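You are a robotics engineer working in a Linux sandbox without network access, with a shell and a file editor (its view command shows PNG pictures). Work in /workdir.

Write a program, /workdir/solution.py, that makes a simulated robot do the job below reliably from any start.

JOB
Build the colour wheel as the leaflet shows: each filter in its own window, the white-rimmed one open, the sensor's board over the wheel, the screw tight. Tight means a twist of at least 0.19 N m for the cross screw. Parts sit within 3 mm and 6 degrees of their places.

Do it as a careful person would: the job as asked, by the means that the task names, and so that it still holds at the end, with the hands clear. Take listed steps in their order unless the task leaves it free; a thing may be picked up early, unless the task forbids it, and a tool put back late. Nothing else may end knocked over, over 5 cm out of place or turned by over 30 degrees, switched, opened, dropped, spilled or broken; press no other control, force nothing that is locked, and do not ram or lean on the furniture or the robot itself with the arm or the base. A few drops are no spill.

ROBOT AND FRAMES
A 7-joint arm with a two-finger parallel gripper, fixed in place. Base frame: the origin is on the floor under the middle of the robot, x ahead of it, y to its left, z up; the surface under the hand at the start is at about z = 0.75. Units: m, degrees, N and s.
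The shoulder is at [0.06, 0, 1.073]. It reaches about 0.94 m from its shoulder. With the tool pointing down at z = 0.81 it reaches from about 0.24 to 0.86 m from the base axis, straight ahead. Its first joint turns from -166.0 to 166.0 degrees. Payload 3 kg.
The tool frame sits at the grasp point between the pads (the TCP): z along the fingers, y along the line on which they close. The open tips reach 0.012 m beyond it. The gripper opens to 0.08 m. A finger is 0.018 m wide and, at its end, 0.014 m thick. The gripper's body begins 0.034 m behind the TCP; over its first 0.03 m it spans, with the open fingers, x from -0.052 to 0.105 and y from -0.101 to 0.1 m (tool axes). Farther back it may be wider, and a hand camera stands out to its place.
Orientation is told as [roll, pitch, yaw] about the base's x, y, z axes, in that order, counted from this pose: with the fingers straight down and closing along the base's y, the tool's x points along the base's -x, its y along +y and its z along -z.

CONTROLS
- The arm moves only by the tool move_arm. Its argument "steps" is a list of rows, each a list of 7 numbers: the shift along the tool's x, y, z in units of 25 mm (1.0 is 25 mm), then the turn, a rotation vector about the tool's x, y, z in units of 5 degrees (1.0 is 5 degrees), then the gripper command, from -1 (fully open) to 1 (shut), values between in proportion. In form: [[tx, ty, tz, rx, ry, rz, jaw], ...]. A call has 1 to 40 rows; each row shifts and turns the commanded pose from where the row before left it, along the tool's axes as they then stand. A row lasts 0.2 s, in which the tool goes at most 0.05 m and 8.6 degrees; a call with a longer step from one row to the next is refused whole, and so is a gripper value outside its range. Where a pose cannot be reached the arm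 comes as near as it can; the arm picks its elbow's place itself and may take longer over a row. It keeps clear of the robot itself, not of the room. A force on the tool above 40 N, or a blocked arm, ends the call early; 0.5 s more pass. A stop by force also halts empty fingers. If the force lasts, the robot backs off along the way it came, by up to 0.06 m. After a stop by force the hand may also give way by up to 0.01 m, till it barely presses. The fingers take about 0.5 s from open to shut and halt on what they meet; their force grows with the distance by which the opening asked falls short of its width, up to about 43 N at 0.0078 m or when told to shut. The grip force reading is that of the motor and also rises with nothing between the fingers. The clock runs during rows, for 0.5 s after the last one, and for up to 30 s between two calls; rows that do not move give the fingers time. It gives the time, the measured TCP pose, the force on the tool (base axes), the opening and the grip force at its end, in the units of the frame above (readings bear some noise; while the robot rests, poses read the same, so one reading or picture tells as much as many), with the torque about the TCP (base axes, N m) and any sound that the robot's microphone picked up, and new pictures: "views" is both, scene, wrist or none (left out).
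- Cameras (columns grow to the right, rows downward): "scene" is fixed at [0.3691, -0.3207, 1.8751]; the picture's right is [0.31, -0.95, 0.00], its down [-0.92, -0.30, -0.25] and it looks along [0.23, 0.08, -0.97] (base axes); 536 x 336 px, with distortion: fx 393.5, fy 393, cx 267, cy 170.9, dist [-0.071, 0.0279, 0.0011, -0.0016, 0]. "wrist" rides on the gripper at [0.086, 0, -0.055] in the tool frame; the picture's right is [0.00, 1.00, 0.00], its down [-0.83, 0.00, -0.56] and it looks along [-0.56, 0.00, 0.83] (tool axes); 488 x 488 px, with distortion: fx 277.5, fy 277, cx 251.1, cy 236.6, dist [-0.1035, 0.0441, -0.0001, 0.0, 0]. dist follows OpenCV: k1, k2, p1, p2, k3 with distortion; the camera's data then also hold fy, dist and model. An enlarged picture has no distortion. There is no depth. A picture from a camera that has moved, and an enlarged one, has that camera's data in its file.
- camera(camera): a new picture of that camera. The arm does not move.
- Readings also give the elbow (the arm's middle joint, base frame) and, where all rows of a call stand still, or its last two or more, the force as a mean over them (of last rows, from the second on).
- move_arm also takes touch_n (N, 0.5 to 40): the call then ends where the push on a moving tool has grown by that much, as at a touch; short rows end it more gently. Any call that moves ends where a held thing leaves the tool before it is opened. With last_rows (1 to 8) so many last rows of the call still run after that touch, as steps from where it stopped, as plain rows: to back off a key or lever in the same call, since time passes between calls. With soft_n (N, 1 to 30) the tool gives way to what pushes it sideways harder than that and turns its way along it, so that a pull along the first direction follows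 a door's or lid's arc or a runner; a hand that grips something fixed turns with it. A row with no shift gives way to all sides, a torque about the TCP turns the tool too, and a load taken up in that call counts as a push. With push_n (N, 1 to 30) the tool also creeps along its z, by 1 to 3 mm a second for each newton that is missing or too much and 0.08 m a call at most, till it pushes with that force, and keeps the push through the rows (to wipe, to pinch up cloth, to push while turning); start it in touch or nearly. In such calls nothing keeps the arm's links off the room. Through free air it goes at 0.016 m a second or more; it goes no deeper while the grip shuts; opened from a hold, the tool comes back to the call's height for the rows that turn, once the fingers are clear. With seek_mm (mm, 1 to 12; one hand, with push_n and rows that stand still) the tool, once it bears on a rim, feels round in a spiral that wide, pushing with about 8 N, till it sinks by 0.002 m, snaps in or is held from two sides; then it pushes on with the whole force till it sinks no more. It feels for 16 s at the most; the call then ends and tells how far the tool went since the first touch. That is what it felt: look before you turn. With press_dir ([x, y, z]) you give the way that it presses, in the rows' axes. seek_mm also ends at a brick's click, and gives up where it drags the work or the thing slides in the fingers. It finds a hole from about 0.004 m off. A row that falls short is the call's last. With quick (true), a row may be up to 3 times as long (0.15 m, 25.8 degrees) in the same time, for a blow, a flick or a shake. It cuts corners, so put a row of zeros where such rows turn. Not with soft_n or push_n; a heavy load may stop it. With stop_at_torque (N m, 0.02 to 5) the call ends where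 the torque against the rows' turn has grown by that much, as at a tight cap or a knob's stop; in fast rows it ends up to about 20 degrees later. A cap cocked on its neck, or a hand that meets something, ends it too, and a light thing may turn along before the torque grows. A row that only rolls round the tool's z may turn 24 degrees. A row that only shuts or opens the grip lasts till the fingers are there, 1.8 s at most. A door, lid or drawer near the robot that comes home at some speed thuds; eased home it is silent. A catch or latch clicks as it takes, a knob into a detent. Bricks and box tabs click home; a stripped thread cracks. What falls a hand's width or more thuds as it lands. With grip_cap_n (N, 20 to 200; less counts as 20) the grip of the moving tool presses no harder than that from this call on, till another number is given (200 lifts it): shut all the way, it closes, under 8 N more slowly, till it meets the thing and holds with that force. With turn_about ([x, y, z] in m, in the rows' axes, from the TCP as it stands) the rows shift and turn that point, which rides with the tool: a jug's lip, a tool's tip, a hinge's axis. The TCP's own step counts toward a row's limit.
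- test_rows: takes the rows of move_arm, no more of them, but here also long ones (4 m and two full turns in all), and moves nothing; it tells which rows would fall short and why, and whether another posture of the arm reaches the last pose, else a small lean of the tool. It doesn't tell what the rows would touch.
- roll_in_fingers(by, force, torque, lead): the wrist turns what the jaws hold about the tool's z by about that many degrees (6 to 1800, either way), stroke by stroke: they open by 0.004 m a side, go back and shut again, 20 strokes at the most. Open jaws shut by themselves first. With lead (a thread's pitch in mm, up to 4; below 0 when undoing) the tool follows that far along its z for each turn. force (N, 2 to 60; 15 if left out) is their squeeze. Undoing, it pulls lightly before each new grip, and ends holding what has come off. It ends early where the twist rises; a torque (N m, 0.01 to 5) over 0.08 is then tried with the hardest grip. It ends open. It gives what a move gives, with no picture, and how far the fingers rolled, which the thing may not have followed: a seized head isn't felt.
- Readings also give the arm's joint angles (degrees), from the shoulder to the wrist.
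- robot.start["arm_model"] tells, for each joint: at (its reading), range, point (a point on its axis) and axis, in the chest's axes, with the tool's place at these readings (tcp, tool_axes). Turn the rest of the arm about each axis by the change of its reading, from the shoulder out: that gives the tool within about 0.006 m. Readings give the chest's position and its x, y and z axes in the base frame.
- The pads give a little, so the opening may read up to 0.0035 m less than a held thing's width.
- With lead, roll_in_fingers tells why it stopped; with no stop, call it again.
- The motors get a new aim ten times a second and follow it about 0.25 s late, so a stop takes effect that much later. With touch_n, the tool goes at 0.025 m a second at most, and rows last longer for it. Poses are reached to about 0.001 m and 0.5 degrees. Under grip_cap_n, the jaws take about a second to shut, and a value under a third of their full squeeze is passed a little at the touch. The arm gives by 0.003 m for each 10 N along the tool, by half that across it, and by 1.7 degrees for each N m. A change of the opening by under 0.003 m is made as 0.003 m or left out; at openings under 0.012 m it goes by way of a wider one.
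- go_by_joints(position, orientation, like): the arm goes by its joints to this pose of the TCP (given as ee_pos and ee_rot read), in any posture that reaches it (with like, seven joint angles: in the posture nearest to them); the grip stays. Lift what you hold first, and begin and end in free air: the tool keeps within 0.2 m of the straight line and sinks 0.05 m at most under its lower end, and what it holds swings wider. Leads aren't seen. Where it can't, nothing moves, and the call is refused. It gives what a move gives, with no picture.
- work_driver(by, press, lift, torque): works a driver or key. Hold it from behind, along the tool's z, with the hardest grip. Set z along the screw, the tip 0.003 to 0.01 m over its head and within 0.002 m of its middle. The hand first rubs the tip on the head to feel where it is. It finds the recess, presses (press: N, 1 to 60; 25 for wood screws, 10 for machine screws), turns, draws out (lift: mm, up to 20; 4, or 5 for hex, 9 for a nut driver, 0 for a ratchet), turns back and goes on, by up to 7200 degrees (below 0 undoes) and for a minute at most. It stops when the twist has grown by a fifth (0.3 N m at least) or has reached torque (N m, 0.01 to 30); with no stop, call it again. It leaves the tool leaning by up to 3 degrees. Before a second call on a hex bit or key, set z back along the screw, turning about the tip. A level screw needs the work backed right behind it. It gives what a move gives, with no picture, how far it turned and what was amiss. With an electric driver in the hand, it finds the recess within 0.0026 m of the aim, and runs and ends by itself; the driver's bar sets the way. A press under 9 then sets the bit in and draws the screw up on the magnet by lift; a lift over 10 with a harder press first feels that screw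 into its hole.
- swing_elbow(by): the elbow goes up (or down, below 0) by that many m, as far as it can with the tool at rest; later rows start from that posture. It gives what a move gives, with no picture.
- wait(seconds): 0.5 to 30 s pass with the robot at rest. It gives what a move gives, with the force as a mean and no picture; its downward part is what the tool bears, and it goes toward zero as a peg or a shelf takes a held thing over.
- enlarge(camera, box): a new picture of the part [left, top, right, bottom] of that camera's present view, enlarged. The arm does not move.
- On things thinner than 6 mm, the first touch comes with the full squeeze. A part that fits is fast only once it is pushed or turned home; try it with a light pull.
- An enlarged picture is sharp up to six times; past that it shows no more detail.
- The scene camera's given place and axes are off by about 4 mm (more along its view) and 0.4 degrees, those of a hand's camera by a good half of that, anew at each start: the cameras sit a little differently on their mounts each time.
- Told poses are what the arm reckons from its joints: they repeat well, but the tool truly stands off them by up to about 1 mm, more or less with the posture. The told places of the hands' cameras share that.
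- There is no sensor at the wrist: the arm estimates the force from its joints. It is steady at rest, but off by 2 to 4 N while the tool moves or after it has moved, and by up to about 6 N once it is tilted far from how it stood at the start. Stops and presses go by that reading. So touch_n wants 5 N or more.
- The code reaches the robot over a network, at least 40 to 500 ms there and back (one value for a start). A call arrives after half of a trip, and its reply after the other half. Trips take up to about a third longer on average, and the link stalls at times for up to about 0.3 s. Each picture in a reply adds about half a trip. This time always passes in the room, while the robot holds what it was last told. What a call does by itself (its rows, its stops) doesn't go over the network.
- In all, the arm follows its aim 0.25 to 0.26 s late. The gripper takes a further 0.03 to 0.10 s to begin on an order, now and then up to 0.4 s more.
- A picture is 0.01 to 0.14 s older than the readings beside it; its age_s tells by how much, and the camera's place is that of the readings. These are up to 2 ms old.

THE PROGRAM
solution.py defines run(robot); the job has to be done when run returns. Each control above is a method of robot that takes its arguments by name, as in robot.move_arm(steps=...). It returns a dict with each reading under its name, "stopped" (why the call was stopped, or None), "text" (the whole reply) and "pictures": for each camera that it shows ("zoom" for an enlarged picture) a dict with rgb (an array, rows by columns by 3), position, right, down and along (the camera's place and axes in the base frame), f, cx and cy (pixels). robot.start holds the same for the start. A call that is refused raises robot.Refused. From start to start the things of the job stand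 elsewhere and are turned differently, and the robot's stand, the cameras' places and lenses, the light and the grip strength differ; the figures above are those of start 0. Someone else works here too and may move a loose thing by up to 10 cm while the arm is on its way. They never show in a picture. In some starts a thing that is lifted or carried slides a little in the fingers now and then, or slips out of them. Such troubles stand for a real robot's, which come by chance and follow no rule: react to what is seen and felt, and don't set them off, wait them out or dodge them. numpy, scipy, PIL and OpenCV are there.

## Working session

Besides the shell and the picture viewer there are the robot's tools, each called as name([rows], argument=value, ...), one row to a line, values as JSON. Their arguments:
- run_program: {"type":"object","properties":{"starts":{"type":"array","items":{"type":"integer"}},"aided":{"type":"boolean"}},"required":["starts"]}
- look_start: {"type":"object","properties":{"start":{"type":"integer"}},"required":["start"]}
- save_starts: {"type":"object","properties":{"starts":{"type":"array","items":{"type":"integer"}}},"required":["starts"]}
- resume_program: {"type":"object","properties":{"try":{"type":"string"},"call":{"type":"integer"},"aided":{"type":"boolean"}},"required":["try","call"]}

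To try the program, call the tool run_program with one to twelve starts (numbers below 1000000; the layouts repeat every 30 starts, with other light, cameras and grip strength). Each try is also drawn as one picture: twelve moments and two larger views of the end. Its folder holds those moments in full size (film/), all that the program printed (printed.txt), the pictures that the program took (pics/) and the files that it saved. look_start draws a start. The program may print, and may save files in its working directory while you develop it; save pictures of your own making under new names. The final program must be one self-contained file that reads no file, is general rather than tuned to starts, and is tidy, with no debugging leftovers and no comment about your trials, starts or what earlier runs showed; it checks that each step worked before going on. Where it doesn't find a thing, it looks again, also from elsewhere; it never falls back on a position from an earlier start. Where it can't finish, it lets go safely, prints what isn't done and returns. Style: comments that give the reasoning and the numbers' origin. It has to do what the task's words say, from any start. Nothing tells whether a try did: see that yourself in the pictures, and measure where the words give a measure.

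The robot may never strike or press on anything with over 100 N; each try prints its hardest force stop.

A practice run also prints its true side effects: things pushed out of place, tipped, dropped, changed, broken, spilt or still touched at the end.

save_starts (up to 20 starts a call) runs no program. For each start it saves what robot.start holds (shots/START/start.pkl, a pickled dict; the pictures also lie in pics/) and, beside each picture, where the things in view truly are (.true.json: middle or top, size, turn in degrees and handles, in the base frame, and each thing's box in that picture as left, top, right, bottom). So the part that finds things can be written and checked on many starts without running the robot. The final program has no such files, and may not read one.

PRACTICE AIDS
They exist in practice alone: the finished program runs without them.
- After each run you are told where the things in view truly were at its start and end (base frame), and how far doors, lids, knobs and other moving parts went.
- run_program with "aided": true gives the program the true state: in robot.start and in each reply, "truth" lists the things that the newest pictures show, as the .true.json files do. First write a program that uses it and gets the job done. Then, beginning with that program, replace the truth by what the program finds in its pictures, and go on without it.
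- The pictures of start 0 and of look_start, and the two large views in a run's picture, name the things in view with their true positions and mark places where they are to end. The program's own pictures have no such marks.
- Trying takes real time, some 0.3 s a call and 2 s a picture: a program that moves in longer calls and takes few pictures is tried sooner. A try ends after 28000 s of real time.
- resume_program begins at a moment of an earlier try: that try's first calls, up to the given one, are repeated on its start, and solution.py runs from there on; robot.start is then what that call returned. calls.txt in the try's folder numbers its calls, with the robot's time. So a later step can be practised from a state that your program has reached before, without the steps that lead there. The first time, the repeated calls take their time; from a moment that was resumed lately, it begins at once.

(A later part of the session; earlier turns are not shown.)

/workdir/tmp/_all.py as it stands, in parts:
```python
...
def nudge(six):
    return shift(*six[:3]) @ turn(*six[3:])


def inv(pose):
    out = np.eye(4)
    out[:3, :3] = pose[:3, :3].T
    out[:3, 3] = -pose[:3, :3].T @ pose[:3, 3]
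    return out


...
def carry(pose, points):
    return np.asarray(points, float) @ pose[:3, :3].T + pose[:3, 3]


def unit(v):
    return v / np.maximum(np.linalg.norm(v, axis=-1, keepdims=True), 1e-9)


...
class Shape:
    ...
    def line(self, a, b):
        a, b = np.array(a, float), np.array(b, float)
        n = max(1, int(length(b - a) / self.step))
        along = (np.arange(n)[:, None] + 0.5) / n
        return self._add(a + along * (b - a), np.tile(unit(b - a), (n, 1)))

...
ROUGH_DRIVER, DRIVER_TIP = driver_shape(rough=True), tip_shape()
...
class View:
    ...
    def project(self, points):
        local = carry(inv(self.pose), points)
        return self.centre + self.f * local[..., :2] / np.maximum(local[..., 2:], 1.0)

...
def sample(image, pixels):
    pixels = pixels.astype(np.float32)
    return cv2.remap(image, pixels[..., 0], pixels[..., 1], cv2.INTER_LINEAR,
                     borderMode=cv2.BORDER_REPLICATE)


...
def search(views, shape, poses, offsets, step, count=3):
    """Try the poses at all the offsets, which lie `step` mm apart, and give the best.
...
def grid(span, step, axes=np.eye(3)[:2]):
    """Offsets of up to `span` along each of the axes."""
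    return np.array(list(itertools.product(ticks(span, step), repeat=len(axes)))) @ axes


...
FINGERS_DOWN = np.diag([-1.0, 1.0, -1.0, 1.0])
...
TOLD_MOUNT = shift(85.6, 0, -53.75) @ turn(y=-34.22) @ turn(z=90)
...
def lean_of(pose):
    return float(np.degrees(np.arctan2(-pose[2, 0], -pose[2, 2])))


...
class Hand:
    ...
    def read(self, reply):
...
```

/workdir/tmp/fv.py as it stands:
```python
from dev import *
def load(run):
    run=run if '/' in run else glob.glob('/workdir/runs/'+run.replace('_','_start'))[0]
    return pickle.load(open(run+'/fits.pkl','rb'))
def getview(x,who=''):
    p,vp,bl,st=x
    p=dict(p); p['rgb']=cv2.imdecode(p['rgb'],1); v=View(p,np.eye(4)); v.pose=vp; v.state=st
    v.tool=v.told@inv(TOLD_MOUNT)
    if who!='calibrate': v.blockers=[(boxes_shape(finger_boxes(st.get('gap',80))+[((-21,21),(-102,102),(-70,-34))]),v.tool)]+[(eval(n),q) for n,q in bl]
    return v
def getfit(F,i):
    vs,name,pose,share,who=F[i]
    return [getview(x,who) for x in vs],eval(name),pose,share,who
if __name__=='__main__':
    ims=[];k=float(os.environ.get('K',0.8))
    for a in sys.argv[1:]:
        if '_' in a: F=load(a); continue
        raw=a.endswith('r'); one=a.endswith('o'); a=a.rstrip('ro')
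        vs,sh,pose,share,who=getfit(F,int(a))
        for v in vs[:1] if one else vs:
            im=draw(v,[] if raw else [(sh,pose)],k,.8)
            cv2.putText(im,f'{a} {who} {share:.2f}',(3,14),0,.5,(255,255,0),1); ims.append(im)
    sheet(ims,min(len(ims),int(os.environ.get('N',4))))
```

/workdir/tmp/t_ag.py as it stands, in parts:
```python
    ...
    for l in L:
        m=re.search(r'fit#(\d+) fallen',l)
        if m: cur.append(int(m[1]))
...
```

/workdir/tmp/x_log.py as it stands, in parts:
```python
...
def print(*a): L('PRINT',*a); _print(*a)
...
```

```bash
cd /workdir && ls runs/045_start137 | head; ls runs/045_start137/pics | wc -l; sed -n '1,3p' runs/045_start137/calls.txt | cut -c1-250; grep -n "work_driver\|roll_in" runs/045_start137/calls.txt | cut -c1-200; grep -n "work_driver\|roll_in" runs/045_start139/calls.txt | cut -c1-200; cat tmp/x_log.py | head -70
```

```text
calls.txt
film
film.png
pics
printed.txt
solution.py
630
1 0.1 s enlarge
2 5.2 s move_arm
3 5.4 s enlarge
379:379 734.5 s roll_in_fingers
466:466 976.6 s work_driver
475:475 1023.3 s work_driver
520:520 1149.9 s work_driver
529:529 1218.8 s work_driver
539:539 1249.0 s work_driver
920:920 1957.7 s work_driver
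386:386 660.5 s roll_in_fingers
476:476 902.2 s work_driver
485:485 956.6 s work_driver
495:495 976.0 s work_driver
# ---- development logging ----
import time as _time, pickle as _pickle, sys as _sys, traceback as _tb
_LOG=open('log.txt','w',buffering=1); _ST={'t':0,'pic':0,'call':0}
def _f(v):
    if isinstance(v,np.ndarray):
        if v.shape==(4,4): return '['+' '.join('%.2f'%x for x in as_six(v))+']'
        return '('+' '.join('%.1f'%x for x in v.ravel()[:6])+')'
    if isinstance(v,Part): return v.name
    if isinstance(v,Blob): return 'blob(%.0f %.0f d%.0f)'%(*v.place[:2],v.size)
    if isinstance(v,(float,np.floating)): return '%.2f'%v
    if isinstance(v,(tuple,list)): return ','.join(_f(x) for x in v[:4])
    if isinstance(v,(View,Job,Hand,Room,Shape)): return ''
    return str(v)
def L(*a): _LOG.write('%6.1f c%d '%(_ST['t'],_ST['call'])+' '.join(_f(x) for x in a)+'\n')
_print=print
def print(*a): L('PRINT',*a); _print(*a)
def _wrap(cls,name,extra=None):
    if not hasattr(cls,name): return
    f=getattr(cls,name)
    def g(self,*a,**k):
        r=f(self,*a,**k); L(name,*a,'->',r,*(extra(self,a,r) if extra else [])); return r
    setattr(cls,name,g)
_FITS=[]
def _name(shape):
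    for k,v in list(globals().items()):
        if v is shape: return k
        if isinstance(v,Part) and v.shape is shape: return k+'.shape'
    for k,v in FILTERS.items():
        if v.shape is shape: return 'FILTERS["%s"].shape'%k
    return 'open_pads()'
def _wrapfit(name):
    f=globals()[name]
    def g(views,shape,*a,**k):
        r=f(views,shape,*a,**k); who=_sys._getframe(1).f_code.co_name
        who={'best_of':'fallen'}.get(who,who)
        if not who.startswith('<') and r[0] is not None:
            L('  fit#%d'%len(_FITS),who,_name(shape),r[1],r[0]); _FITS.append(([(v.picture,v.pose,[(_name(s),p) for s,p in v.blockers[1:]],v.state) for v in views[:3]],_name(shape),r[0],r[1],who))
        return r
    globals()[name]=g
_wrapfit('fit'); _wrapfit('best_fit')
_vi=View.__init__
def _vinit(self,picture,c):
    _vi(self,picture,c); self.picture={**picture,'rgb':cv2.imencode('.png',np.asarray(picture['rgb'],np.uint8))[1]}; self.state=dict(_ST)
View.__init__=_vinit
View.__getstate__=lambda s:{k:v for k,v in s.__dict__.items() if k not in('tone','picture')}
_CL=[c for c in list(globals().values()) if isinstance(c,type) and c.__name__ in ('Job','Finder','Handler','Assembly','Screwing','Fitter')]
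_w1=_wrap
def _wrap(cls,name,extra=None):
    for c in (_CL if cls is Job else [cls]):
        if name in c.__dict__: _w1(c,name,extra)
for _n in ('recognise','pin_down','find','find_socket','place','park','lower','tighten','review','measure_screw','straighten','best_turn'): _wrap(Job,_n)
_gi=Grip.__init__
def _ginit(s,part,*a,**k): _gi(s,part,*a,**k); s.n=[int(x) for x in a]
Grip.__init__=_ginit; Grip.__str__=lambda s:''
_wrap(Job,'choose_grip',lambda s,a,r:['GRIP',repr(r.n),'twist',s.hand.twist(a[0]@r.tool),'spare',s.hand.spare_reach(a[0]@r.tool),'clear',s.room.clearance(a[0]@r.tool,r.opening)] if r is not None else [])
_wrap(Job,'measure_held',lambda s,a,r:[FINGERS_DOWN@s.held,'gap',s.hand.gap])
_wrap(Job,'steer',lambda s,a,r:['miss',inv(a[0])@s.hand.pose])
_wrap(Room,'accept',lambda s,a,r:['off',inv(s.seat(a[0]))@a[1]])
_wrap(Hand,'align',lambda s,a,r:[s.correction])
_wrap(Job,'survey',lambda s,a,r:[s.room.stand]+list(s.room.fixtures.values())+s.room.blobs)
_wrap(Hand,'calibrate',lambda s,a,r:[s.correction])
def _names():
    d={}
    for k,v in list(globals().items()):
        if isinstance(v,(Shape,Part)): d[k]=v
        if isinstance(v,Part): d[k+'.shape']=v.shape
        if isinstance(v,type) and v.__module__==Job.__module__: d[k]=v
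    d.update({'F'+k:v for k,v in FILTERS.items()}); d.update({'FS'+k:v.shape for k,v in FILTERS.items()}); return d
def save_state(job):
    ids={id(v):k for k,v in _names().items()}
```

```bash
cd /workdir && ls runs/045_start137/pics | grep png | sed -n '225,232p'; awk '$1>=539 && $1<=930 {printf "%s:%s ", $1, substr($4,1,1)} END{print ""}' runs/045_start137/calls.txt | tr ' ' '\n' | grep -v ":m" | tr '\n' ' '; awk '$4=="enlarge"{n++; if($1>=539 && $1<=930) printf "%s=%d ", $1, n}' runs/045_start137/calls.txt; cat tmp/sheet.py | head -20
```

```text
543_zoom.png
544_zoom.png
552_zoom.png
554_zoom.png
556_zoom.png
559_zoom.png
565_zoom.png
566_zoom.png
539:w 541:t 543:e 544:e 545:e 546:e 553:e 555:e 557:e 558:t 560:e 565:e 566:e 567:t 569:e 570:e 571:e 572:e 582:e 584:e 586:e 588:e 590:e 592:e 594:e 596:e 598:e 604:e 606:e 608:e 610:e 612:e 614:e 616:e 618:e 619:t 621:e 623:e 625:e 627:e 633:e 634:e 635:t 637:e 638:e 639:e 640:e 713:t 715:e 716:e 717:e 718:e 789:t 791:e 792:e 793:e 794:e 867:t 869:e 870:e 871:e 872:e 892:e 894:e 896:e 897:t 899:e 909:e 910:e 912:e 913:e 914:e 915:e 916:e 920:w 922:t 924:e 925:e 926:e 927:e  543=206 544=207 545=208 546=209 553=210 555=211 557=212 560=213 565=214 566=215 569=216 570=217 571=218 572=219 582=220 584=221 586=222 588=223 590=224 592=225 594=226 596=227 598=228 604=229 606=230 608=231 610=232 612=233 614=234 616=235 618=236 621=237 623=238 625=239 627=240 633=241 634=242 637=243 638=244 639=245 640=246 715=247 716=248 717=249 718=250 791=251 792=252 793=253 794=254 869=255 870=256 871=257 872=258 892=259 894=260 896=261 899=262 909=263 910=264 912=265 913=266 914=267 915=268 916=269 924=270 925=271 926=272 927=273 import pickle, numpy as np, cv2, json
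ims=[]
for s in range(30):
    d=pickle.load(open(f'shots/{s}/start.pkl','rb'))
    p=d['pictures']['scene']; w=d['pictures']['wrist']
    im=p['rgb'][:,:,::-1].copy()
    print(s,d['ee_pos'],d['ee_rot'],im.shape,p['position'],p['along'],p['f'],w['rgb'].shape,w['f'],np.round(w['position']-d['ee_pos'],4),w['along'],d['chest position'])
    im=cv2.resize(im,(536,336))
    cv2.putText(im,str(s),(5,20),0,0.7,(0,255,255),2)
    ims.append(im)
for k in range(3):
    a=ims[k*12:(k+1)*12]
    while len(a)%3: a.append(a[0]*0)
    cv2.imwrite(f'tmp/sheet{k}.png',np.vstack([np.hstack(a[i:i+3]) for i in range(0,len(a),3)]))
```

```bash
cd /workdir && cat > tmp/pz.py <<'E'
import sys,cv2,numpy as np
run=sys.argv[1].replace('_','_start'); cols=int(sys.argv[2]); ims=[]
for c in sys.argv[3:]:
    im=cv2.imread(f'/workdir/runs/{run}/pics/{int(c)-1:03d}_zoom.png'); s=1400//cols
    im=cv2.resize(im,(s,s)); cv2.putText(im,c,(4,18),0,.6,(0,255,255),2); ims.append(im)
while len(ims)%cols: ims.append(ims[0]*0)
cv2.imwrite('/workdir/tmp/a.png',np.vstack([np.hstack(ims[i:i+cols]) for i in range(0,len(ims),cols)]))
E
python3 tmp/pz.py 045_137 5 543 545 553 560 565 569 571 582 623 627 633 637 638 639 640 715 716 717 869 871
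```

```text
[ WARN:0@0.121] global loadsave.cpp:275 findDecoder imread_('/workdir/runs/045_start137/pics/564_zoom.png'): can't open/read file: check file path/integrity
Traceback (most recent call last):
  File "/workdir/tmp/pz.py", line 5, in <module>
    im=cv2.resize(im,(s,s)); cv2.putText(im,c,(4,18),0,.6,(0,255,255),2); ims.append(im)
cv2.error: OpenCV(4.12.0) /io/opencv/modules/imgproc/src/resize.cpp:4208: error: (-215:Assertion failed) !ssize.empty() in function 'resize'
```

View /workdir/tmp/a.png

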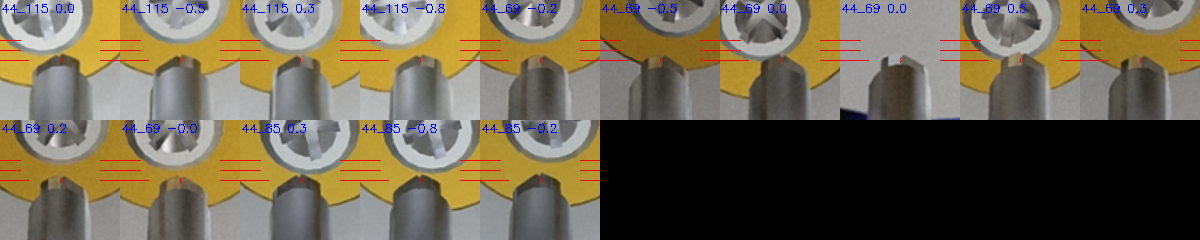

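```bash
cd /workdir && cat > tmp/pz.py <<'E'
import sys,cv2,glob,numpy as np
run=sys.argv[1].replace('_','_start'); cols=int(sys.argv[2]); ims=[]
calls=[l.split()[0] for l in open(f'/workdir/runs/{run}/calls.txt') if 'enlarge' in l]
files=sorted(glob.glob(f'/workdir/runs/{run}/pics/*_zoom.png'),key=lambda f:int(f.split('/')[-1].split('_')[0]))
for c in sys.argv[3:]:
    im=cv2.imread(files[calls.index(c)]); s=1400//cols
    im=cv2.resize(im,(s,s)); cv2.putText(im,c,(4,18),0,.6,(0,255,255),2); ims.append(im)
while len(ims)%cols: ims.append(ims[0]*0)
cv2.imwrite('/workdir/tmp/a.png',np.vstack([np.hstack(ims[i:i+cols]) for i in range(0,len(ims),cols)]))
E
python3 tmp/pz.py 045_137 5 543 545 553 560 565 569 571 582 623 627 633 637 638 639 640 715 716 717 869 871
```

```text
(no output)
```

View /workdir/tmp/a.png

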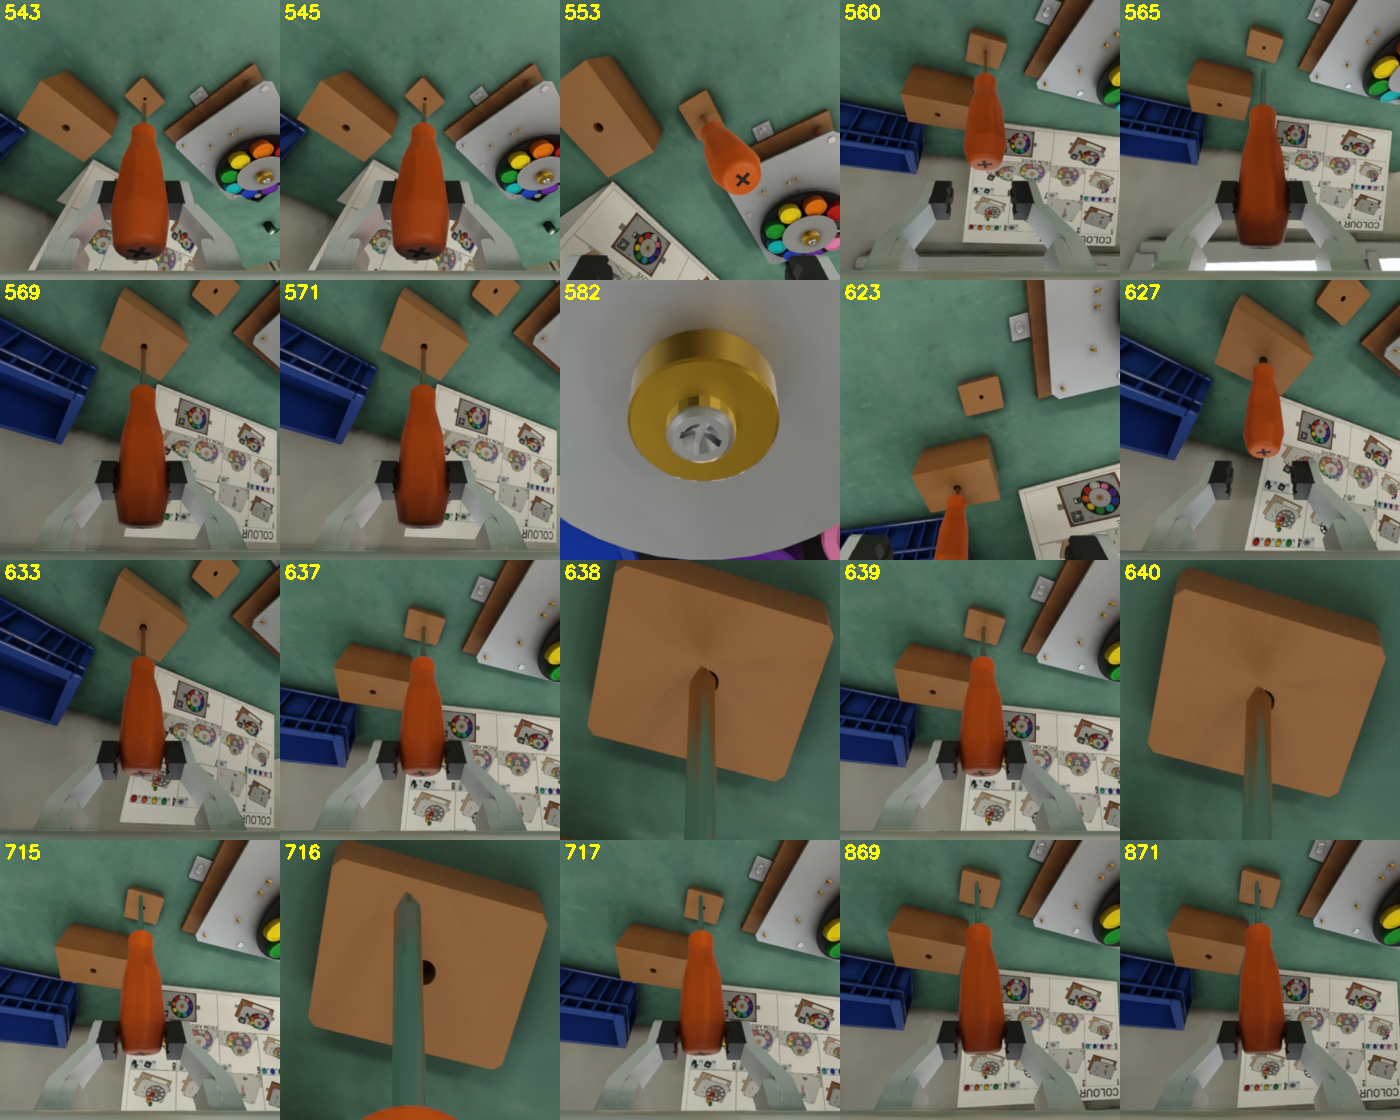

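```bash
cd /workdir && cat tmp/t_stow.py; echo ----; cat tmp/t_tip4.py; echo ----; sed -n '70,140p' tmp/x_log.py; cat tmp/dev.py; ls runs | grep -E "^04[0-4]" | tr '\n' ' '
```

```text
from dev import *
import re
for run in sorted(sum([glob.glob('/workdir/runs/%s*'%a) for a in sys.argv[1:]],[])):
    if not os.path.exists(run+'/log.txt'): continue
    on=False; out=[]; held=None
    for l in open(run+'/log.txt'):
        if '>>>' in l:
            on='stow' in l
            if on: out.append('|'); first=None
        if 'measure_held ->' in l: held=inv(FINGERS_DOWN)@nudge([float(x) for x in re.search(r'\[(.*)\]',l)[1].split()])
        if on and ' steer ' in l and first is None: first=carry(nudge([float(x) for x in re.search(r'\[(.*?)\]',l)[1].split()]),held[:3,3]); out.append('L%d'%lean_of(inv(held)))
        if ' move ' in l:
            a,b=re.findall(r'\(([-\d. ]+)\)',l)[:2]; t=shift(*map(float,a.split())); t[:3,:3]=Rotation.from_euler('xyz',list(map(float,b.split())),degrees=True).as_matrix(); t=t@FINGERS_DOWN
        if on and ' steer ' in l:
            m=re.findall(r'\[(.*?)\]',l); g=nudge([float(x) for x in m[0].split()])@nudge([float(x) for x in m[1].split()]); d=(carry(g,held[:3,3])-first)[:2]
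        if on and ' lower ' in l: out.append('(%.1f,%.1f)%.0f'%(*d,float(l.split()[-1])-7) if length(d)>1 else '%.0f'%(float(l.split()[-1])-7))
    if out: print(run[14:],' '.join(out))
----
from fv import *
tiles=[]
for r in sorted(glob.glob('/workdir/runs/044_*[59]')):
    F=load(r)
    for i,f in enumerate(F[:-1]):
        if f[4]=='measure_held' and f[1]=='DRIVER.shape' and F[i+1][1]=='DISC.shape':
            vs,sh,pose,share,who=getfit(F,i); v=vs[1]; tool=v.told@inv(TOLD_MOUNT); new=search([v],DRIVER_TIP,[pose],grid(6,.25,(tool[:3,:2]*[1,.12]).T),.4,1)[0]; dx=(new-pose)[:3,3]@tool[:3,0]; pose=new
            d=unit(pose[:3,3]-v.eye); side=unit(np.cross(d,pose[:3,2])); up=np.cross(d,side)
            if up@pose[:3,2]>0: up=-up
            a,b=np.meshgrid(np.linspace(-6,6,120),np.linspace(6,-6,120))
            P=pose[:3,3]+a[...,None]*side+b[...,None]*up
            t=sample(v.rgb,v.project(P)).copy()
            for y in (40,50,60): cv2.line(t,(0,y),(20 if y!=60 else 28,y),(255,0,0),1); cv2.line(t,(100,y),(119,y),(255,0,0),1)
            t[58:63,60]=(255,0,0)
            cv2.putText(t,r.split('/')[-1].replace('_start','_')[1:]+' %.1f'%dx,(1,12),0,.4,(0,0,255),1); tiles.append(t)
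while len(tiles)%10: tiles.append(tiles[0]*0)
cv2.imwrite('a.png',np.vstack([np.hstack(tiles[i:i+10]) for i in range(0,len(tiles),10)])[...,::-1])
----
    ids={id(v):k for k,v in _names().items()}
    class P(_pickle.Pickler):
        def persistent_id(s,o): return 'robot' if isinstance(o,_Robot) else ids.get(id(o))
    with open('state_%d.pkl'%_ST['call'],'wb') as f: P(f).dump((job,job.hand.robot.start))
def load_state(robot,f):
    d=_names(); d['robot']=robot
    class U(_pickle.Unpickler):
        def persistent_load(s,k): return d[k]
    job,robot.start=U(open('/workdir/runs/'+f,'rb')).load(); _ST['call']=int(f.split('_')[-1][:-4]); return job
def _mark(name):
    for c in _CL:
        if name in c.__dict__:
            def g(self,*a,_f=getattr(c,name),**k):
                L('>>>',name,*a); save_state(self); return _f(self,*a,**k)
            setattr(c,name,g)
for _n in ('install','start_screw','aim_driver','tighten','stow_driver','fetch_driver','straighten','free_hand','place'): _mark(_n)
class _Robot:
    def __init__(s,r): s._r=r
    def __getattr__(s,n):
        f=getattr(s._r,n)
        if n in('start','Refused'): return f
        def g(**k):
            o=f(**k); _ST['call']+=1; _ST['t']=o.get('time',_ST['t'])
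            if 'finger_gap' in o: _ST['gap']=1000*o['finger_gap']
            if n=='test_rows': L('    test',repr(o.get('would fall short'))[:100],o['text'][:200].replace('\n',' | '))
            elif 'ee_pos' in o:
                std=('time','ee_pos','ee_rot','contact_force','ft_torque','finger_gap','gripper_force','joint','elbow','chest','mean force','mean torque','hardest','stops so')
                rest=' | '.join(l for l in o['text'].split('\n') if not l.startswith(std))
                L('    '+n[:4],len(k.get('steps',[])),{a:b for a,b in k.items() if a!='steps'} or '',1000*np.array(o['ee_pos']),np.array(o['ee_rot']),'F',np.array(o['contact_force']),'gap %.1f'%(1000*o['finger_gap']),rest,'J',' '.join('%.0f'%q for q in o['joint angles']))
            return o
        return g
_run=run
def run(robot):
    try: _run(_Robot(robot))
    except Exception: L(_tb.format_exc()); _print('CRASH',_tb.format_exc()[-150:])
    finally:
        _pickle.dump(_FITS,open('fits.pkl','wb')); L('END cpu',_time.process_time())
import glob,pickle,json,sys,os
_src=''.join(open(f).read() for f in sorted(glob.glob('/workdir/src/[0-9]*.py')))
open('/workdir/tmp/_all.py','w').write(_src)
exec(compile(_src,'/workdir/tmp/_all.py','exec'))
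np.set_printoptions(precision=2,suppress=True,linewidth=170)
def loadpic(f):
    c=json.load(open(f.replace('.png','.json'))); c['rgb']=cv2.imread(f)[:,:,::-1].copy(); return c
def draw(view,items,k=1.0,gam=0.7,crop=None):
    im=(255*(view.rgb[:,:,::-1]/255.)**gam).astype(np.uint8)
    im=cv2.resize(im,None,fx=k,fy=k,interpolation=cv2.INTER_CUBIC if k>1 else cv2.INTER_AREA)
    for i,(sh,pose) in enumerate(items):
        for u in view.outline(sh,pose)[1]:
            u=(u+.5)*k-.5
            cv2.circle(im,(int(u[0]*16),int(u[1]*16)),10,[(0,0,255),(255,0,255),(0,255,255)][i%3],-1,cv2.LINE_AA,4)
    return im
def sheet(ims,n,out='/workdir/tmp/a.png'):
    h=max(i.shape[0] for i in ims); w=max(i.shape[1] for i in ims)
    ims=[cv2.copyMakeBorder(i,0,h-i.shape[0],0,w-i.shape[1],cv2.BORDER_CONSTANT) for i in ims]
    while len(ims)%n: ims.append(ims[0]*0)
    cv2.imwrite(out,np.vstack([np.hstack(ims[i:i+n]) for i in range(0,len(ims),n)]))
def shapefit(make,par,groups,poses,slack,reaches=(1,.7,.5,.3,.2,.2,.2),fixed=(),psig=1.0):
    """groups: list of view lists, each with own pose. Fit dims jointly."""
    keys=[k for k in par if k not in fixed]; poses=[p.copy() for p in poses]; p0=[p.copy() for p in poses]
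    for mm in reaches:
        sh=make(**par); alts=[]
        for k in keys:
            for e in (1e-4,-1e-4):
                s2=make(**{**par,k:par[k]+e})
                if len(s2.edges(np.array([100,0,100.]))[0])==len(sh.edges(np.array([100,0,100.]))[0]): break
            alts.append((s2,e))
        J=[];G=[];W=[];S=[]
        for gi,vs in enumerate(groups):
            for v in vs:
                pose=poses[gi]; eye=carry(inv(pose),v.eye); P,T=sh.edges(eye)
                keep=~sh.hides(P,eye)&v.shows(carry(pose,P))
                u=v.project(carry(pose,P)); al=v.project(carry(pose,P+.05*T))-u
                keep&=np.linalg.norm(al,axis=1)>0.0125*v.scale(pose[:3,3])
                if keep.sum()<5: continue
                u=u[keep]; al=unit(al[keep]); n=np.c_[-al[:,1],al[:,0]]
                span=max(2,mm*v.scale(pose[:3,3])); g,w=find_edges(v,u,n,span)
                j=np.zeros((len(u),len(keys)+6*len(groups)))
                for i,(s2,e) in enumerate(alts):
                    P2=s2.edges(eye)[0]
                    if len(P2)==len(P): j[:,i]=((v.project(carry(pose,P2[keep]))-u)*n).sum(1)/e
                for i in range(6): j[:,len(keys)+6*gi+i]=((v.project(carry(pose@nudge(np.eye(6)[i]*1e-3),P[keep]))-u)*n).sum(1)/1e-3
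                J.append(j);G.append(g);W.append(w);S.append(np.full(len(g),span))
        J,G,W,S=map(np.concatenate,(J,G,W,S)); x=np.zeros(J.shape[1])
        pr=np.r_[np.full(len(keys),psig),np.tile(slack,len(groups))]**-2.
        cur=np.r_[np.zeros(len(keys)),np.concatenate([as_six(inv(a)@b) for a,b in zip(p0,poses)])]
        for _ in range(4):
            w=W/(1+((G-J@x)/(.3*S))**2)/(.25*S)**2
            H=J.T@(J*w[:,None])+np.diag(pr); x=np.linalg.solve(H,J.T@(w*G)-pr*cur)
        for i,k in enumerate(keys): par[k]+=x[i]
        for gi in range(len(groups)): poses[gi]=poses[gi]@nudge(x[len(keys)+6*gi:][:6])
    r=G-J@x; print('rms',np.sqrt(np.average(r**2,weights=W)).round(2),'share',np.mean((W>.3)&(abs(r)<1)).round(2),' '.join(f'{k}={par[k]:.2f}' for k in par))
    return par,poses
040_start60 040_start62 040_start63 040_start65 040_start81 040_start82 040_start86 040_start89 041_start111 041_start64 041_start66 041_start68 041_start70 041_start71 041_start73 041_start75 041_start76 041_start77 042_start101 042_start103 042_start106 042_start107 042_start78 042_start79 042_start80 042_start83 042_start84 042_start96 043_start115 043_start117 043_start118 043_start124 043_start61 043_start67 043_start69 043_start72 043_start74 043_start85 043_start87 043_start88 044_start115 044_start117 044_start61 044_start69 044_start72 044_start85 
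```

```bash
cd /workdir && cat src/40_vision.py; sed -n '/def driver_shape/,/^def /p' src/30_things.py; tail -14 src/30_things.py
```

```text
# ----------------------------------------------------------------------------
# Pictures, and fitting shapes to them.
# ----------------------------------------------------------------------------

def told_pose(picture):
    """The camera's pose as told: x right, y down, z along the view."""
    pose = shift(*(1000 * np.asarray(picture["position"])))
    u, _, vt = np.linalg.svd(np.c_[picture["right"], picture["down"], picture["along"]])
    pose[:3, :3] = u @ vt
    return pose


class View:
    """An enlarged picture (these have no distortion) with its camera."""

    def __init__(self, picture, correction):
        self.told = told_pose(picture)
        self.pose = self.told @ correction
        self.f = picture["f"]
        self.centre = np.array([picture["cx"], picture["cy"]])
        self.rgb = np.asarray(picture["rgb"], np.uint8)
        self.size = np.array(self.rgb.shape[1::-1])
        # The root lifts edges among dark things to the weight of bright ones.
        self.tone = 16 * np.sqrt(self.rgb.astype(np.float32) + 8)
        self.blockers = []          # (shape, pose) of what stands in the way
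        self.open = np.pad(np.ones(self.size[::-1] - 4, bool), 2)   # pixels that show the room
        self._blurred = {}

    @property
    def eye(self):
        return self.pose[:3, 3]

    def project(self, points):
        local = carry(inv(self.pose), points)
        return self.centre + self.f * local[..., :2] / np.maximum(local[..., 2:], 1.0)

    def on_plane(self, pixels, z):
        flat = (np.asarray(pixels, float) - self.centre) / self.f
        ray = flat @ self.pose[:3, :2].T + self.pose[:3, 2]
        return self.eye + ray * (z - self.eye[2]) / np.minimum(ray[..., 2:], -1e-3)

    def scale(self, point):
        """Pixels per mm at a point."""
        return self.f / max(1.0, (point - self.eye) @ self.pose[:3, 2])

    def blurred(self, sigma):
        sigma = round(sigma, 1)
        if sigma not in self._blurred:
            self._blurred[sigma] = cv2.GaussianBlur(self.tone, (0, 0), sigma)
        return self._blurred[sigma]

    def shows(self, points, own=None):
        """Which points are in the picture, and behind nothing but their own shape."""
        pixels = self.project(points)
        seen = ((pixels > 4) & (pixels < self.size - 5)).all(1)
        for shape, pose in self.blockers:
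            if shape is own or not seen.any():
                continue
            frame = self.project(carry(pose, shape.bounds))
            near = seen & ((pixels > frame.min(0) - 9) & (pixels < frame.max(0) + 9)).all(1)
            if near.any():
                back = inv(pose)
                seen[near] = ~shape.hides(carry(back, points[near]), carry(back, self.eye), -0.4)
        return seen

    def outline(self, shape, pose):
        """Visible edge points in the shape's frame, their pixels and the normals there."""
        eye = carry(inv(pose), self.eye)
        points, tangents = shape.edges(eye)
        keep = ~shape.hides(points, eye) & self.shows(carry(pose, points), shape)
        points, tangents = points[keep], tangents[keep]
        pixels = self.project(carry(pose, points))
        along = self.project(carry(pose, points + 0.05 * tangents)) - pixels
        # An edge seen end on has no direction in the picture.
        keep = np.linalg.norm(along, axis=1) > 0.0125 * self.scale(pose[:3, 3])
        along = unit(along[keep])
        return points[keep], pixels[keep], np.c_[-along[:, 1], along[:, 0]]

    def silhouette(self, shape, pose):
        mask = np.zeros(self.open.shape, np.uint8)
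        for corners in shape.hulls:
            pixels = self.project(carry(pose, corners)).clip(-9000, 9000)
            cv2.fillConvexPoly(mask, cv2.convexHull((8 * pixels).astype(np.int32)), 1, shift=3)
        return mask.view(bool)

    def colour(self, points, glossy):
        """The median colour at the points.

        Glare bleaches glossy things, so only the most saturated fifth of their points counts,
        but for those of another hue, which belong to something in front.
        """
        colours = sample(cv2.blur(self.rgb, (3, 3)), self.project(points)[None])[0]
        hue, saturation, _ = hsv(colours)
        saturation *= np.abs(wrap(hue - hsv(colours.mean(0))[0])) < 25
        return np.median(colours[saturation >= np.percentile(saturation, 80 * glossy)], axis=0)

    def edge_field(self, sigma):
        """Edge directions as doubled angles, so that dark to light equals light to dark."""
        dx, dy = (cv2.Sobel(self.blurred(sigma), cv2.CV_32F, *order) * sigma / 8
                  for order in ((1, 0), (0, 1)))
        strength = (dx * dx + dy * dy).mean(2)
        field = np.dstack([(dx * dx - dy * dy).mean(2), 2 * (dx * dy).mean(2)])
        return field / ((strength + 16) ** 0.8)[..., None]      # faint edges count nearly as much


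def sample(image, pixels):
    pixels = pixels.astype(np.float32)
    return cv2.remap(image, pixels[..., 0], pixels[..., 1], cv2.INTER_LINEAR,
                     borderMode=cv2.BORDER_REPLICATE)


def find_edges(view, pixels, normals, reach):
    """Offset of the best edge along each normal (pixels) and its weight, 0 to 1."""
    sigma = max(0.8, reach / 6)
    step = sigma / 2
    offsets = step * np.arange(-int(reach / step) - 3, int(reach / step) + 4)
    line = pixels[:, None] + offsets[None, :, None] * normals[:, None]
    aside = 1.3 * sigma * np.c_[normals[:, 1], -normals[:, 0]][:, None]
    profile = sum(sample(view.blurred(sigma), line + k * aside) for k in (-1, 0, 1)) / 3
    slope = np.sqrt(((profile[:, 4:] - profile[:, :-4]) ** 2).mean(2))
    before, here, after, offsets = slope[:, :-2], slope[:, 1:-1], slope[:, 2:], offsets[3:-3]
    peak = (here >= before) & (here > after)
    best = (peak * np.sqrt(here) * np.exp(-(offsets / reach) ** 2)).argmax(1)
    a, b, c, peak = (v[np.arange(len(best)), best] for v in (before, here, after, peak))
    fine = np.clip(0.5 * (a - c) / np.minimum(a - 2 * b + c, -1e-6), -1, 1)
    # Grain makes steps of up to about 2 tone values; real edges make 5 and more.
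    return offsets[best] + step * fine, peak * np.clip((b - 1.5) / 5, 0, 1)


def fit(views, shape, pose, slack, reach=2.0, pivot=(0, 0, 0), level=False):
    """Draw a shape onto the edges in the views, from up to `reach` mm off.

    `slack` tells how far the pose may plausibly move in each of its own six
    directions, or with `level` in the room's (mm and degrees, turning about the
    pivot; 0 holds it).
    Gives the pose and the share of the visible outline that was found.
    """
    slack = np.array(slack, float)
    free = slack > 0
    moved = np.zeros(6)
    finest = 1.6 / max(view.scale(carry(pose, pivot)) for view in views)
    share = 0.0
    for mm in [reach] + list(np.geomspace(max(reach, finest), finest, 6)) + [finest]:
        rows, gaps, weights, spans = [], [], [], []
        for view in views:
            points, pixels, normals = view.outline(shape, pose)
            if len(points) < 8:
                continue
            span = max(2.0, mm * view.scale(carry(pose, pivot)))
            gap, weight = find_edges(view, pixels, normals, span)
            to_camera = inv(view.pose) @ pose
            local = carry(to_camera, points)
            pull = np.c_[normals, -(normals * local[:, :2]).sum(1) / local[:, 2]]
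            pull = pull * view.f / local[:, 2:] @ to_camera[:3, :3]
            rows.append(np.c_[pull, np.radians(np.cross(points - pivot, pull))])
            gaps.append(gap)
            weights.append(weight)
            spans.append(np.full(len(gap), span))
        if not rows:
            return pose, 0.0
        rows, gaps, weights, spans = (np.concatenate(v) for v in (rows, gaps, weights, spans))
        axes = np.kron(np.eye(2), pose[:3, :3].T if level else np.eye(3))
        rows = rows @ axes
        change = np.zeros(6)
        for _ in range(3):
            rest = gaps - rows @ change
            weight = weights / (1 + (rest / (0.3 * spans)) ** 2) / (0.5 * spans) ** 2
            a = rows[:, free]
            change[free] = np.linalg.solve(
                a.T @ (a * weight[:, None]) + np.diag(slack[free] ** -2.0),
                a.T @ (weight * gaps) - moved[free] / slack[free] ** 2)
        moved += change
        pose = pose @ shift(*pivot) @ nudge(axes @ change) @ inv(shift(*pivot))
        share = float(np.mean(np.minimum(1, 2 * weights) * (np.abs(gaps - rows @ change) < 1.2)))
    return pose, share


def best_fit(views, shape, guesses, *settings, **named):
    return max((fit(views, shape, guess, *settings, **named) for guess in guesses),
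               key=lambda item: item[1], default=(None, 0.0))


def search(views, shape, poses, offsets, step, count=3):
    """Try the poses at all the offsets, which lie `step` mm apart, and give the best.

    A pose scores by how well the pictures' edges run along the shape's own.
    """
    middle = carry(poses[0], shape.points.mean(0))
    fields = [view.edge_field(max(0.8, 0.5 * step * view.scale(middle))) for view in views]
    scored = []
    for pose in poses:
        score, seen = np.zeros(len(offsets)), 0
        for view, field in zip(views, fields):
            points, _, normals = view.outline(shape, pose)
            if len(points) < 20:
                continue
            some = np.linspace(0, len(points) - 1, min(len(points), 200 // len(views))).astype(int)
            local = carry(inv(view.pose) @ pose, points[some])
            x, y, z = (np.float32(local.T[:, None])
                       + np.float32((offsets @ view.pose[:3, :3]).T[..., None]))
            zoom = np.float32(view.f) / np.maximum(z, 5)
            met = cv2.remap(field, x * zoom + np.float32(view.centre[0]),
                            y * zoom + np.float32(view.centre[1]), cv2.INTER_LINEAR)
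            nx, ny = normals[some].T
            wanted = np.float32(np.c_[nx * nx - ny * ny, 2 * nx * ny]).ravel()
            score += met.reshape(len(offsets), -1) @ wanted * len(points) / len(some)
            seen += len(points)
        for _ in range(min(count, 3, len(offsets)) if seen else 0):
            best = score.argmax()
            scored.append((score[best] / seen, shift(*offsets[best]) @ pose))
            score[np.linalg.norm(offsets - offsets[best], axis=1) < 2.5 * step] = -np.inf
    return [pose for _, pose in sorted(scored, key=lambda item: -item[0])[:count]]


def ticks(span, step):
    """Values from -span to span, with 0 among them."""
    return step * np.arange(-int(span / step), int(span / step) + 1)


def grid(span, step, axes=np.eye(3)[:2]):
    """Offsets of up to `span` along each of the axes."""
    return np.array(list(itertools.product(ticks(span, step), repeat=len(axes)))) @ axes


def driver_shape(rough=False):
    """The origin is its tip. The handle's six-sided middle has no outline of exact width."""
    shape = Shape(1.0).cylinder(1, 0, 5, flare=2, top=False, foot=False)
    shape.cylinder(3, 5, 88, top=False, foot=False).cylinder(12.3, 91, 110, flare=-1.2, top=False)
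    if rough:
        shape.cylinder(11.1, 110, 138, flare=3.6, top=False, foot=False)
        shape.cylinder(14.7, 138, 175, top=False, foot=False)
    else:
        shape.prism(ring(15, 0)[:, :2], 125, 177, top=False, foot=False, sides=False)
    return shape.cylinder(12.6, 185, 189.3, flare=-1.1, foot=False)


def tip_shape():
              width=24, tips=8, seat=(85, -8, PLATE_TOP), entry=8, clear=8, period=360, faces=90)
# It stands square in its block, with two of its handle's flats along the block.
DRIVER = Part("screwdriver", driver_shape(), [(ring(8, 190), is_wood)],
              width=28, tips=155, seat=(0, 0, 6), entry=64, clear=64, faces=60)
ROUGH_DRIVER, DRIVER_TIP = driver_shape(rough=True), tip_shape()
# The holes in which it stands by itself: what they are in, their radius, bottom and mouth.
SOCKETS = {BLOCK: ("tool block", 4.7, 6.0, 70.0), HOLDER: ("screw holder", 2.8, 8.0, 16.0)}
# The leaflet's steps 2 to 8.
PARTS = [SPACER, WHEEL,
         *(FILTERS[colour] for colour in ("green", "yellow", "orange", "red")),
         *(FILTERS[colour] for colour in ("pink", "purple", "blue", "teal")),
         DISC, SCREW, FAN, SENSOR]
```

```bash
cd /workdir/tmp && python3 t_stow.py 04 | cut -c1-330; cat fv.py; sed -n '/def tip_shape/,/^def /p' ../src/30_things.py
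```

```text
040_start60 | L56 7 (-3.0,-0.3)7 (2.5,0.4)-1 | L1 -1 | L0 -1 | L47 -1
040_start62 | L0 -1
040_start63 | L0 -0
040_start65 | L1 -1
040_start81 | L43 -2 | L-1 -1 | L-1 -1 | L38 53 (-2.5,-0.5)53 (2.2,0.8)53 (-4.6,-1.5)63 (4.4,1.8)52 (1.1,-2.4)53 (-0.6,2.2)63 (-1.7,-3.7)63 (1.8,2.8)53 (-3.0,1.2)63 (3.3,-1.7)53 (-6.5,-2.5)63 | L39 53 (-2.6,-1.3)53 (2.7,1.3)53 (-4.6,-2.0)53 (1.0,-2.8)53 (-0.8,2.4)53 (4.4,1.8)63 (-1.5,-3.5)53 (-3.0,1.1)53 (3.0,-1.4)53 (1.8,3.3)53
040_start82 | L41 (0.2,1.1)-1 | L0 6 (-2.7,-0.2)6 (2.3,1.0)-2 | L39 -2
040_start86 | L46 6 (-0.4,-1.9)6 (0.8,2.4)-2 | L0 0 | L39 -0
040_start89 | L-1 -2
041_start111 | L46 -1 | L0 -1 | L39 -1
041_start64 | L0 -0
041_start66 | L25 -1 | L0 -0 | | L15 -1 | | L15 -0 | | L15 -1 | | L15 -1 | | L15 1
041_start68 | L23 0 | L0 -1 | L23 0
041_start70 | L35 0 | L0 -0 | L26 1
041_start75 | L0 0
041_start76 | L19 -1 | L0 -1 | L11 52 (-1.9,-1.9)52 (0.9,-1.4)52 (-1.9,0.6)52 51 (-1.0,-1.2)52 (-1.8,-0.5)52 (0.0,1.2)-2
041_start77 | L13 7 (-0.5,-2.9)7 (0.7,3.4)-1 | L-2 -0 | | L6 -1 | | L6 -1 | | L6 7 (-1.1,-3.5)7 (0.9,3.4)-1 | | L6 6 (-0.8,-3.6)7 (0.8,3.2)-1 | | L5 10 (-0.7,-3.4)10 (0.7,3.0)10 (-2.5,0.5)2 | L7 -1
042_start101 | L0 -1
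042_start103 | L34 -2 | L0 -1 | L39 -1 | L41 -1 | L0 -1 | L38 -1
042_start106 | L19 1 | L-1 0 | L19 1
042_start107 | L11 -1 | L1 0 | L15 0
042_start78 | L0 -1
042_start79 | L1 0 | L0 -1
042_start80 | L21 2 | L0 1 | L-63 9 (-2.0,-3.5)9 (2.4,3.3)9 (-1.8,1.8)9 (1.9,-1.4)9 (3.9,1.6)9 (-3.8,-1.3)9 (0.5,4.4)9 (-0.9,-4.8)9 (5.0,6.0)1 | L26 56 (-1.9,0.0)56 (-0.5,-1.9)56 (-0.6,1.8)56 (1.1,0.4)2
042_start83 | L0 -0
042_start84 | L23 1 | L0 -1 | L30 -0
042_start96 | L25 -1 | L0 -1 | L23 -0
043_start115 | L17 1 | L0 -1 | L23 53 (-2.5,-0.3)53 (-0.7,1.5)53 (-1.1,-1.7)53 53 (-2.1,0.1)-1
043_start117 | L17 -1 | L0 -1
043_start118 | L15 -1 | L0 -1 | L22 54 (2.3,1.2)-0
043_start124 | L-2 0
043_start61 | L5 -1 | L1 -1
043_start67 | L21 1 | L0 -1 | L23 1
043_start69 | L10 -1 | L0 -0 | L15 -1 | L11 6 (-0.3,-3.1)6 (0.2,3.2)-2 | L0 -0 | L15 -1 | L12 -2 | L0 -1 | L15 -1
043_start72 | L3 0 | L0 0 | L0 1 | L11 1
043_start74 | L41 6 (-3.2,-1.7)6 (3.0,2.0)5 (-1.5,1.1)5 (1.4,-1.4)6 (-5.8,-1.8)5 (5.6,1.1)-3 | L0 1 | L39 -1
043_start85 | L17 1 | L0 -1
043_start87 | L15 -1 | L0 -0 | L15 -1
043_start88 | L16 -0 | L0 -0 | L23 1
044_start115 | L17 -1 | L0 -1 | L22 1
044_start117 | L16 -1 | L1 -1 | L0 -1 | L15 -2
044_start61 | L7 5 (-3.5,0.4)5 (3.4,-0.6)-3 | L0 -1 | L11 -2
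044_start69 | L10 -0 | L-4 -1 | L0 -0 | L15 -0 | L9 -1 | L0 -0 | L15 -0
044_start72 | L3 0 | L0 0 | L11 0
044_start85 | L17 1 | L1 -1 | L22 2
from dev import *
def load(run):
    run=run if '/' in run else glob.glob('/workdir/runs/'+run.replace('_','_start'))[0]
    return pickle.load(open(run+'/fits.pkl','rb'))
def getview(x,who=''):
    p,vp,bl,st=x
    p=dict(p); p['rgb']=cv2.imdecode(p['rgb'],1); v=View(p,np.eye(4)); v.pose=vp; v.state=st
    v.tool=v.told@inv(TOLD_MOUNT)
    if who!='calibrate': v.blockers=[(boxes_shape(finger_boxes(st.get('gap',80))+[((-21,21),(-102,102),(-70,-34))]),v.tool)]+[(eval(n),q) for n,q in bl]
    return v
def getfit(F,i):
    vs,name,pose,share,who=F[i]
    return [getview(x,who) for x in vs],eval(name),pose,share,who
if __name__=='__main__':
    ims=[];k=float(os.environ.get('K',0.8))
    for a in sys.argv[1:]:
        if '_' in a: F=load(a); continue
        raw=a.endswith('r'); one=a.endswith('o'); a=a.rstrip('ro')
        vs,sh,pose,share,who=getfit(F,int(a))
        for v in vs[:1] if one else vs:
            im=draw(v,[] if raw else [(sh,pose)],k,.8)
            cv2.putText(im,f'{a} {who} {share:.2f}',(3,14),0,.5,(255,255,0),1); ims.append(im)
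    sheet(ims,min(len(ims),int(os.environ.get('N',4))))
def tip_shape():
    """The screwdriver's end. Its flanks are sampled thinly, as they fit all along the shank."""
    shape = Shape(0.3).cylinder(1, 0, 5, flare=1.45, top=False).cylinder(2.45, 5, BLADES, top=False)
    shape.cylinder(SHANK, BLADES, 16, top=False)
    shape.step = 1.5
    return shape


def box(x, y, z):
```

```bash
cd /workdir/tmp && cat > t_tip5.py <<'E'
from fv import *
import re
cases=[]
for run in sorted(sum([glob.glob('/workdir/runs/%s*'%a) for a in sys.argv[1:]],[])):
    if not os.path.exists(run+'/fits.pkl'): continue
    F=None; cur=None
    for l in open(run+'/log.txt'):
        if '>>>' in l:
            cur=None
            if 'stow' in l: cur=dict(run=run[14:].replace('_start','_'),pokes=[]); cases.append(cur)
        if cur is None: continue
        if 'fit#' in l and 'measure_held' in l and not cur['pokes']:
            F=F or load(run); cur['fit']=F[int(re.search(r'fit#(\d+)',l)[1])]
        if 'measure_held ->' in l: held=inv(FINGERS_DOWN)@nudge([float(x) for x in re.search(r'\[(.*)\]',l)[1].split()]); cur['lean']=lean_of(inv(held))
        if ' steer ' in l:
            m=re.findall(r'\[(.*?)\]',l); a=nudge([float(x) for x in m[0].split()]); g=a@nudge([float(x) for x in m[1].split()])
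            cur.setdefault('first',carry(a,held[:3,3])); d=(carry(g,held[:3,3])-cur['first'])
        if ' lower ' in l: cur['pokes'].append((d,float(l.split()[-1])-7))
cases=[c for c in cases if c['pokes'] and 'fit' in c]
pickle.dump(cases,open('stows.pkl','wb')); print(len(cases))
E
python3 t_tip5.py 04 && cat > t_tip6.py <<'E'
from fv import *
cases=pickle.load(open('stows.pkl','rb')); tiles=[]
for c in cases:
    vs,sh,pose,share,who=getfit([c['fit']],0); v=vs[1]; tool=v.told@inv(TOLD_MOUNT)
    fwd=unit(np.cross(pose[:3,2],tool[:3,1])); fwd*=np.sign(fwd@tool[:3,0])
    new=search([v],DRIVER_TIP,[pose],grid(6,.25,np.array([fwd,.12*tool[:3,1]])),.4,1)[0]; dx=(new-pose)[:3,3]@fwd
    d,short=c['pokes'][-1]; n=len(c['pokes'])
    c['dx']=dx
    if n>1 or abs(dx)>1.2:
        print(c['run'],'L%d'%c['lean'],'blk' if c['first'][2]>800 else 'hld','tipdx %.1f'%dx,'pokes',n,'true dx %.1f dy %.1f'%(-d@fwd,-d@tool[:3,1]) if short<4 else 'fail')
        dd=unit(pose[:3,3]-v.eye); side=unit(np.cross(dd,pose[:3,2])); up=np.cross(dd,side)
        if up@pose[:3,2]>0: up=-up
        a,b=np.meshgrid(np.linspace(-9,9,150),np.linspace(9,-9,150))
        t=sample(v.rgb,v.project(pose[:3,3]+a[...,None]*side+b[...,None]*up)).copy()
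        y=int(75-((new-pose)[:3,3]@up)*150/18)
        cv2.line(t,(0,75),(40,75),(255,0,0),1); cv2.line(t,(110,y),(149,y),(255,255,0),1)
        cv2.putText(t,c['run'][1:]+' %.1f n%d'%(dx,n),(1,12),0,.4,(255,255,255),1); tiles.append(t)
print(len(cases),np.std([c['dx'] for c in cases if len(c['pokes'])==1]))
while len(tiles)%9: tiles.append(tiles[0]*0)
cv2.imwrite('a.png',np.vstack([np.hstack(tiles[i:i+9]) for i in range(0,len(tiles),9)])[...,::-1])
E
python3 t_tip6.py
```

```text
137Traceback (most recent call last):
  File "/workdir/tmp/t_tip6.py", line 6, in <module>
    new=search([v],DRIVER_TIP,[pose],grid(6,.25,np.array([fwd,.12*tool[:3,1]])),.4,1)[0]; dx=(new-pose)[:3,3]@fwd
        ~~~~~~~~~~~~~~~~~~~~~~~~~~~~~~~~~~~~~~~~~~~~~~~~~~~~~~~~~~~~~~~~~~~~~~~~~~~~~^^^
IndexError: list index out of range
```

View /workdir/tmp/a.png

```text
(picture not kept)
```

```bash
cd /workdir/tmp && python3 - <<'E'
s=open('t_tip6.py').read()
s=s.replace(",.4,1)[0]; dx=(new-pose)[:3,3]@fwd",",.4,1)\n    if not new: continue\n    new=new[0]; dx=(new-pose)[:3,3]@fwd")
s=s.replace("if len(c['pokes'])==1]","if len(c['pokes'])==1 and 'dx' in c]")
open('t_tip6.py','w').write(s)
E
python3 t_tip6.py
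```

```text
040_65 L1 blk tipdx -1.7 pokes 1 true dx 0.5 dy -0.1
040_81 L38 blk tipdx 0.5 pokes 12 fail
040_81 L39 blk tipdx 0.5 pokes 12 fail
040_82 L36 hld tipdx 0.0 pokes 3 true dx 2.4 dy -0.6
040_86 L39 hld tipdx 5.0 pokes 1 true dx -0.4 dy -0.1
041_76 L11 blk tipdx 0.7 pokes 8 true dx 0.9 dy -0.7
041_77 L0 hld tipdx 0.8 pokes 3 true dx 3.5 dy 0.1
041_77 L6 hld tipdx 0.7 pokes 3 true dx 3.5 dy 0.3
041_77 L6 hld tipdx 0.8 pokes 3 true dx 3.3 dy 0.3
041_77 L8 hld tipdx 3.8 pokes 4 true dx 0.0 dy -2.6
042_80 L27 hld tipdx 0.5 pokes 10 true dx 7.8 dy 0.3
042_80 L26 blk tipdx 0.5 pokes 5 true dx 1.1 dy -0.4
043_115 L23 hld tipdx 5.5 pokes 1 true dx 0.2 dy -0.4
043_115 L23 blk tipdx 0.5 pokes 6 true dx -2.1 dy -0.1
043_117 L0 hld tipdx 6.0 pokes 1 true dx 0.3 dy -0.1
043_118 L24 hld tipdx 6.0 pokes 1 true dx -0.0 dy -0.5
043_118 L22 blk tipdx 0.5 pokes 2 true dx 2.6 dy -0.3
043_124 L-2 blk tipdx 4.3 pokes 1 true dx 0.2 dy 0.3
043_67 L23 hld tipdx 6.0 pokes 1 true dx 0.0 dy 0.3
043_69 L0 hld tipdx 0.5 pokes 3 true dx 3.2 dy -0.4
043_74 L0 hld tipdx 0.7 pokes 7 true dx 5.7 dy 0.9
043_74 L39 hld tipdx 6.0 pokes 1 true dx 0.4 dy -0.1
043_85 L0 hld tipdx 5.5 pokes 1 true dx -0.2 dy -0.3
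044_61 L0 hld tipdx 1.0 pokes 3 true dx 3.5 dy -0.3
044_61 L11 hld tipdx 6.0 pokes 1 true dx 0.1 dy -0.6
044_69 L-1 hld tipdx 5.5 pokes 1 true dx -0.3 dy -0.2
044_69 L15 hld tipdx 6.0 pokes 1 true dx 0.1 dy 0.2
137 1.5690898491850926
```

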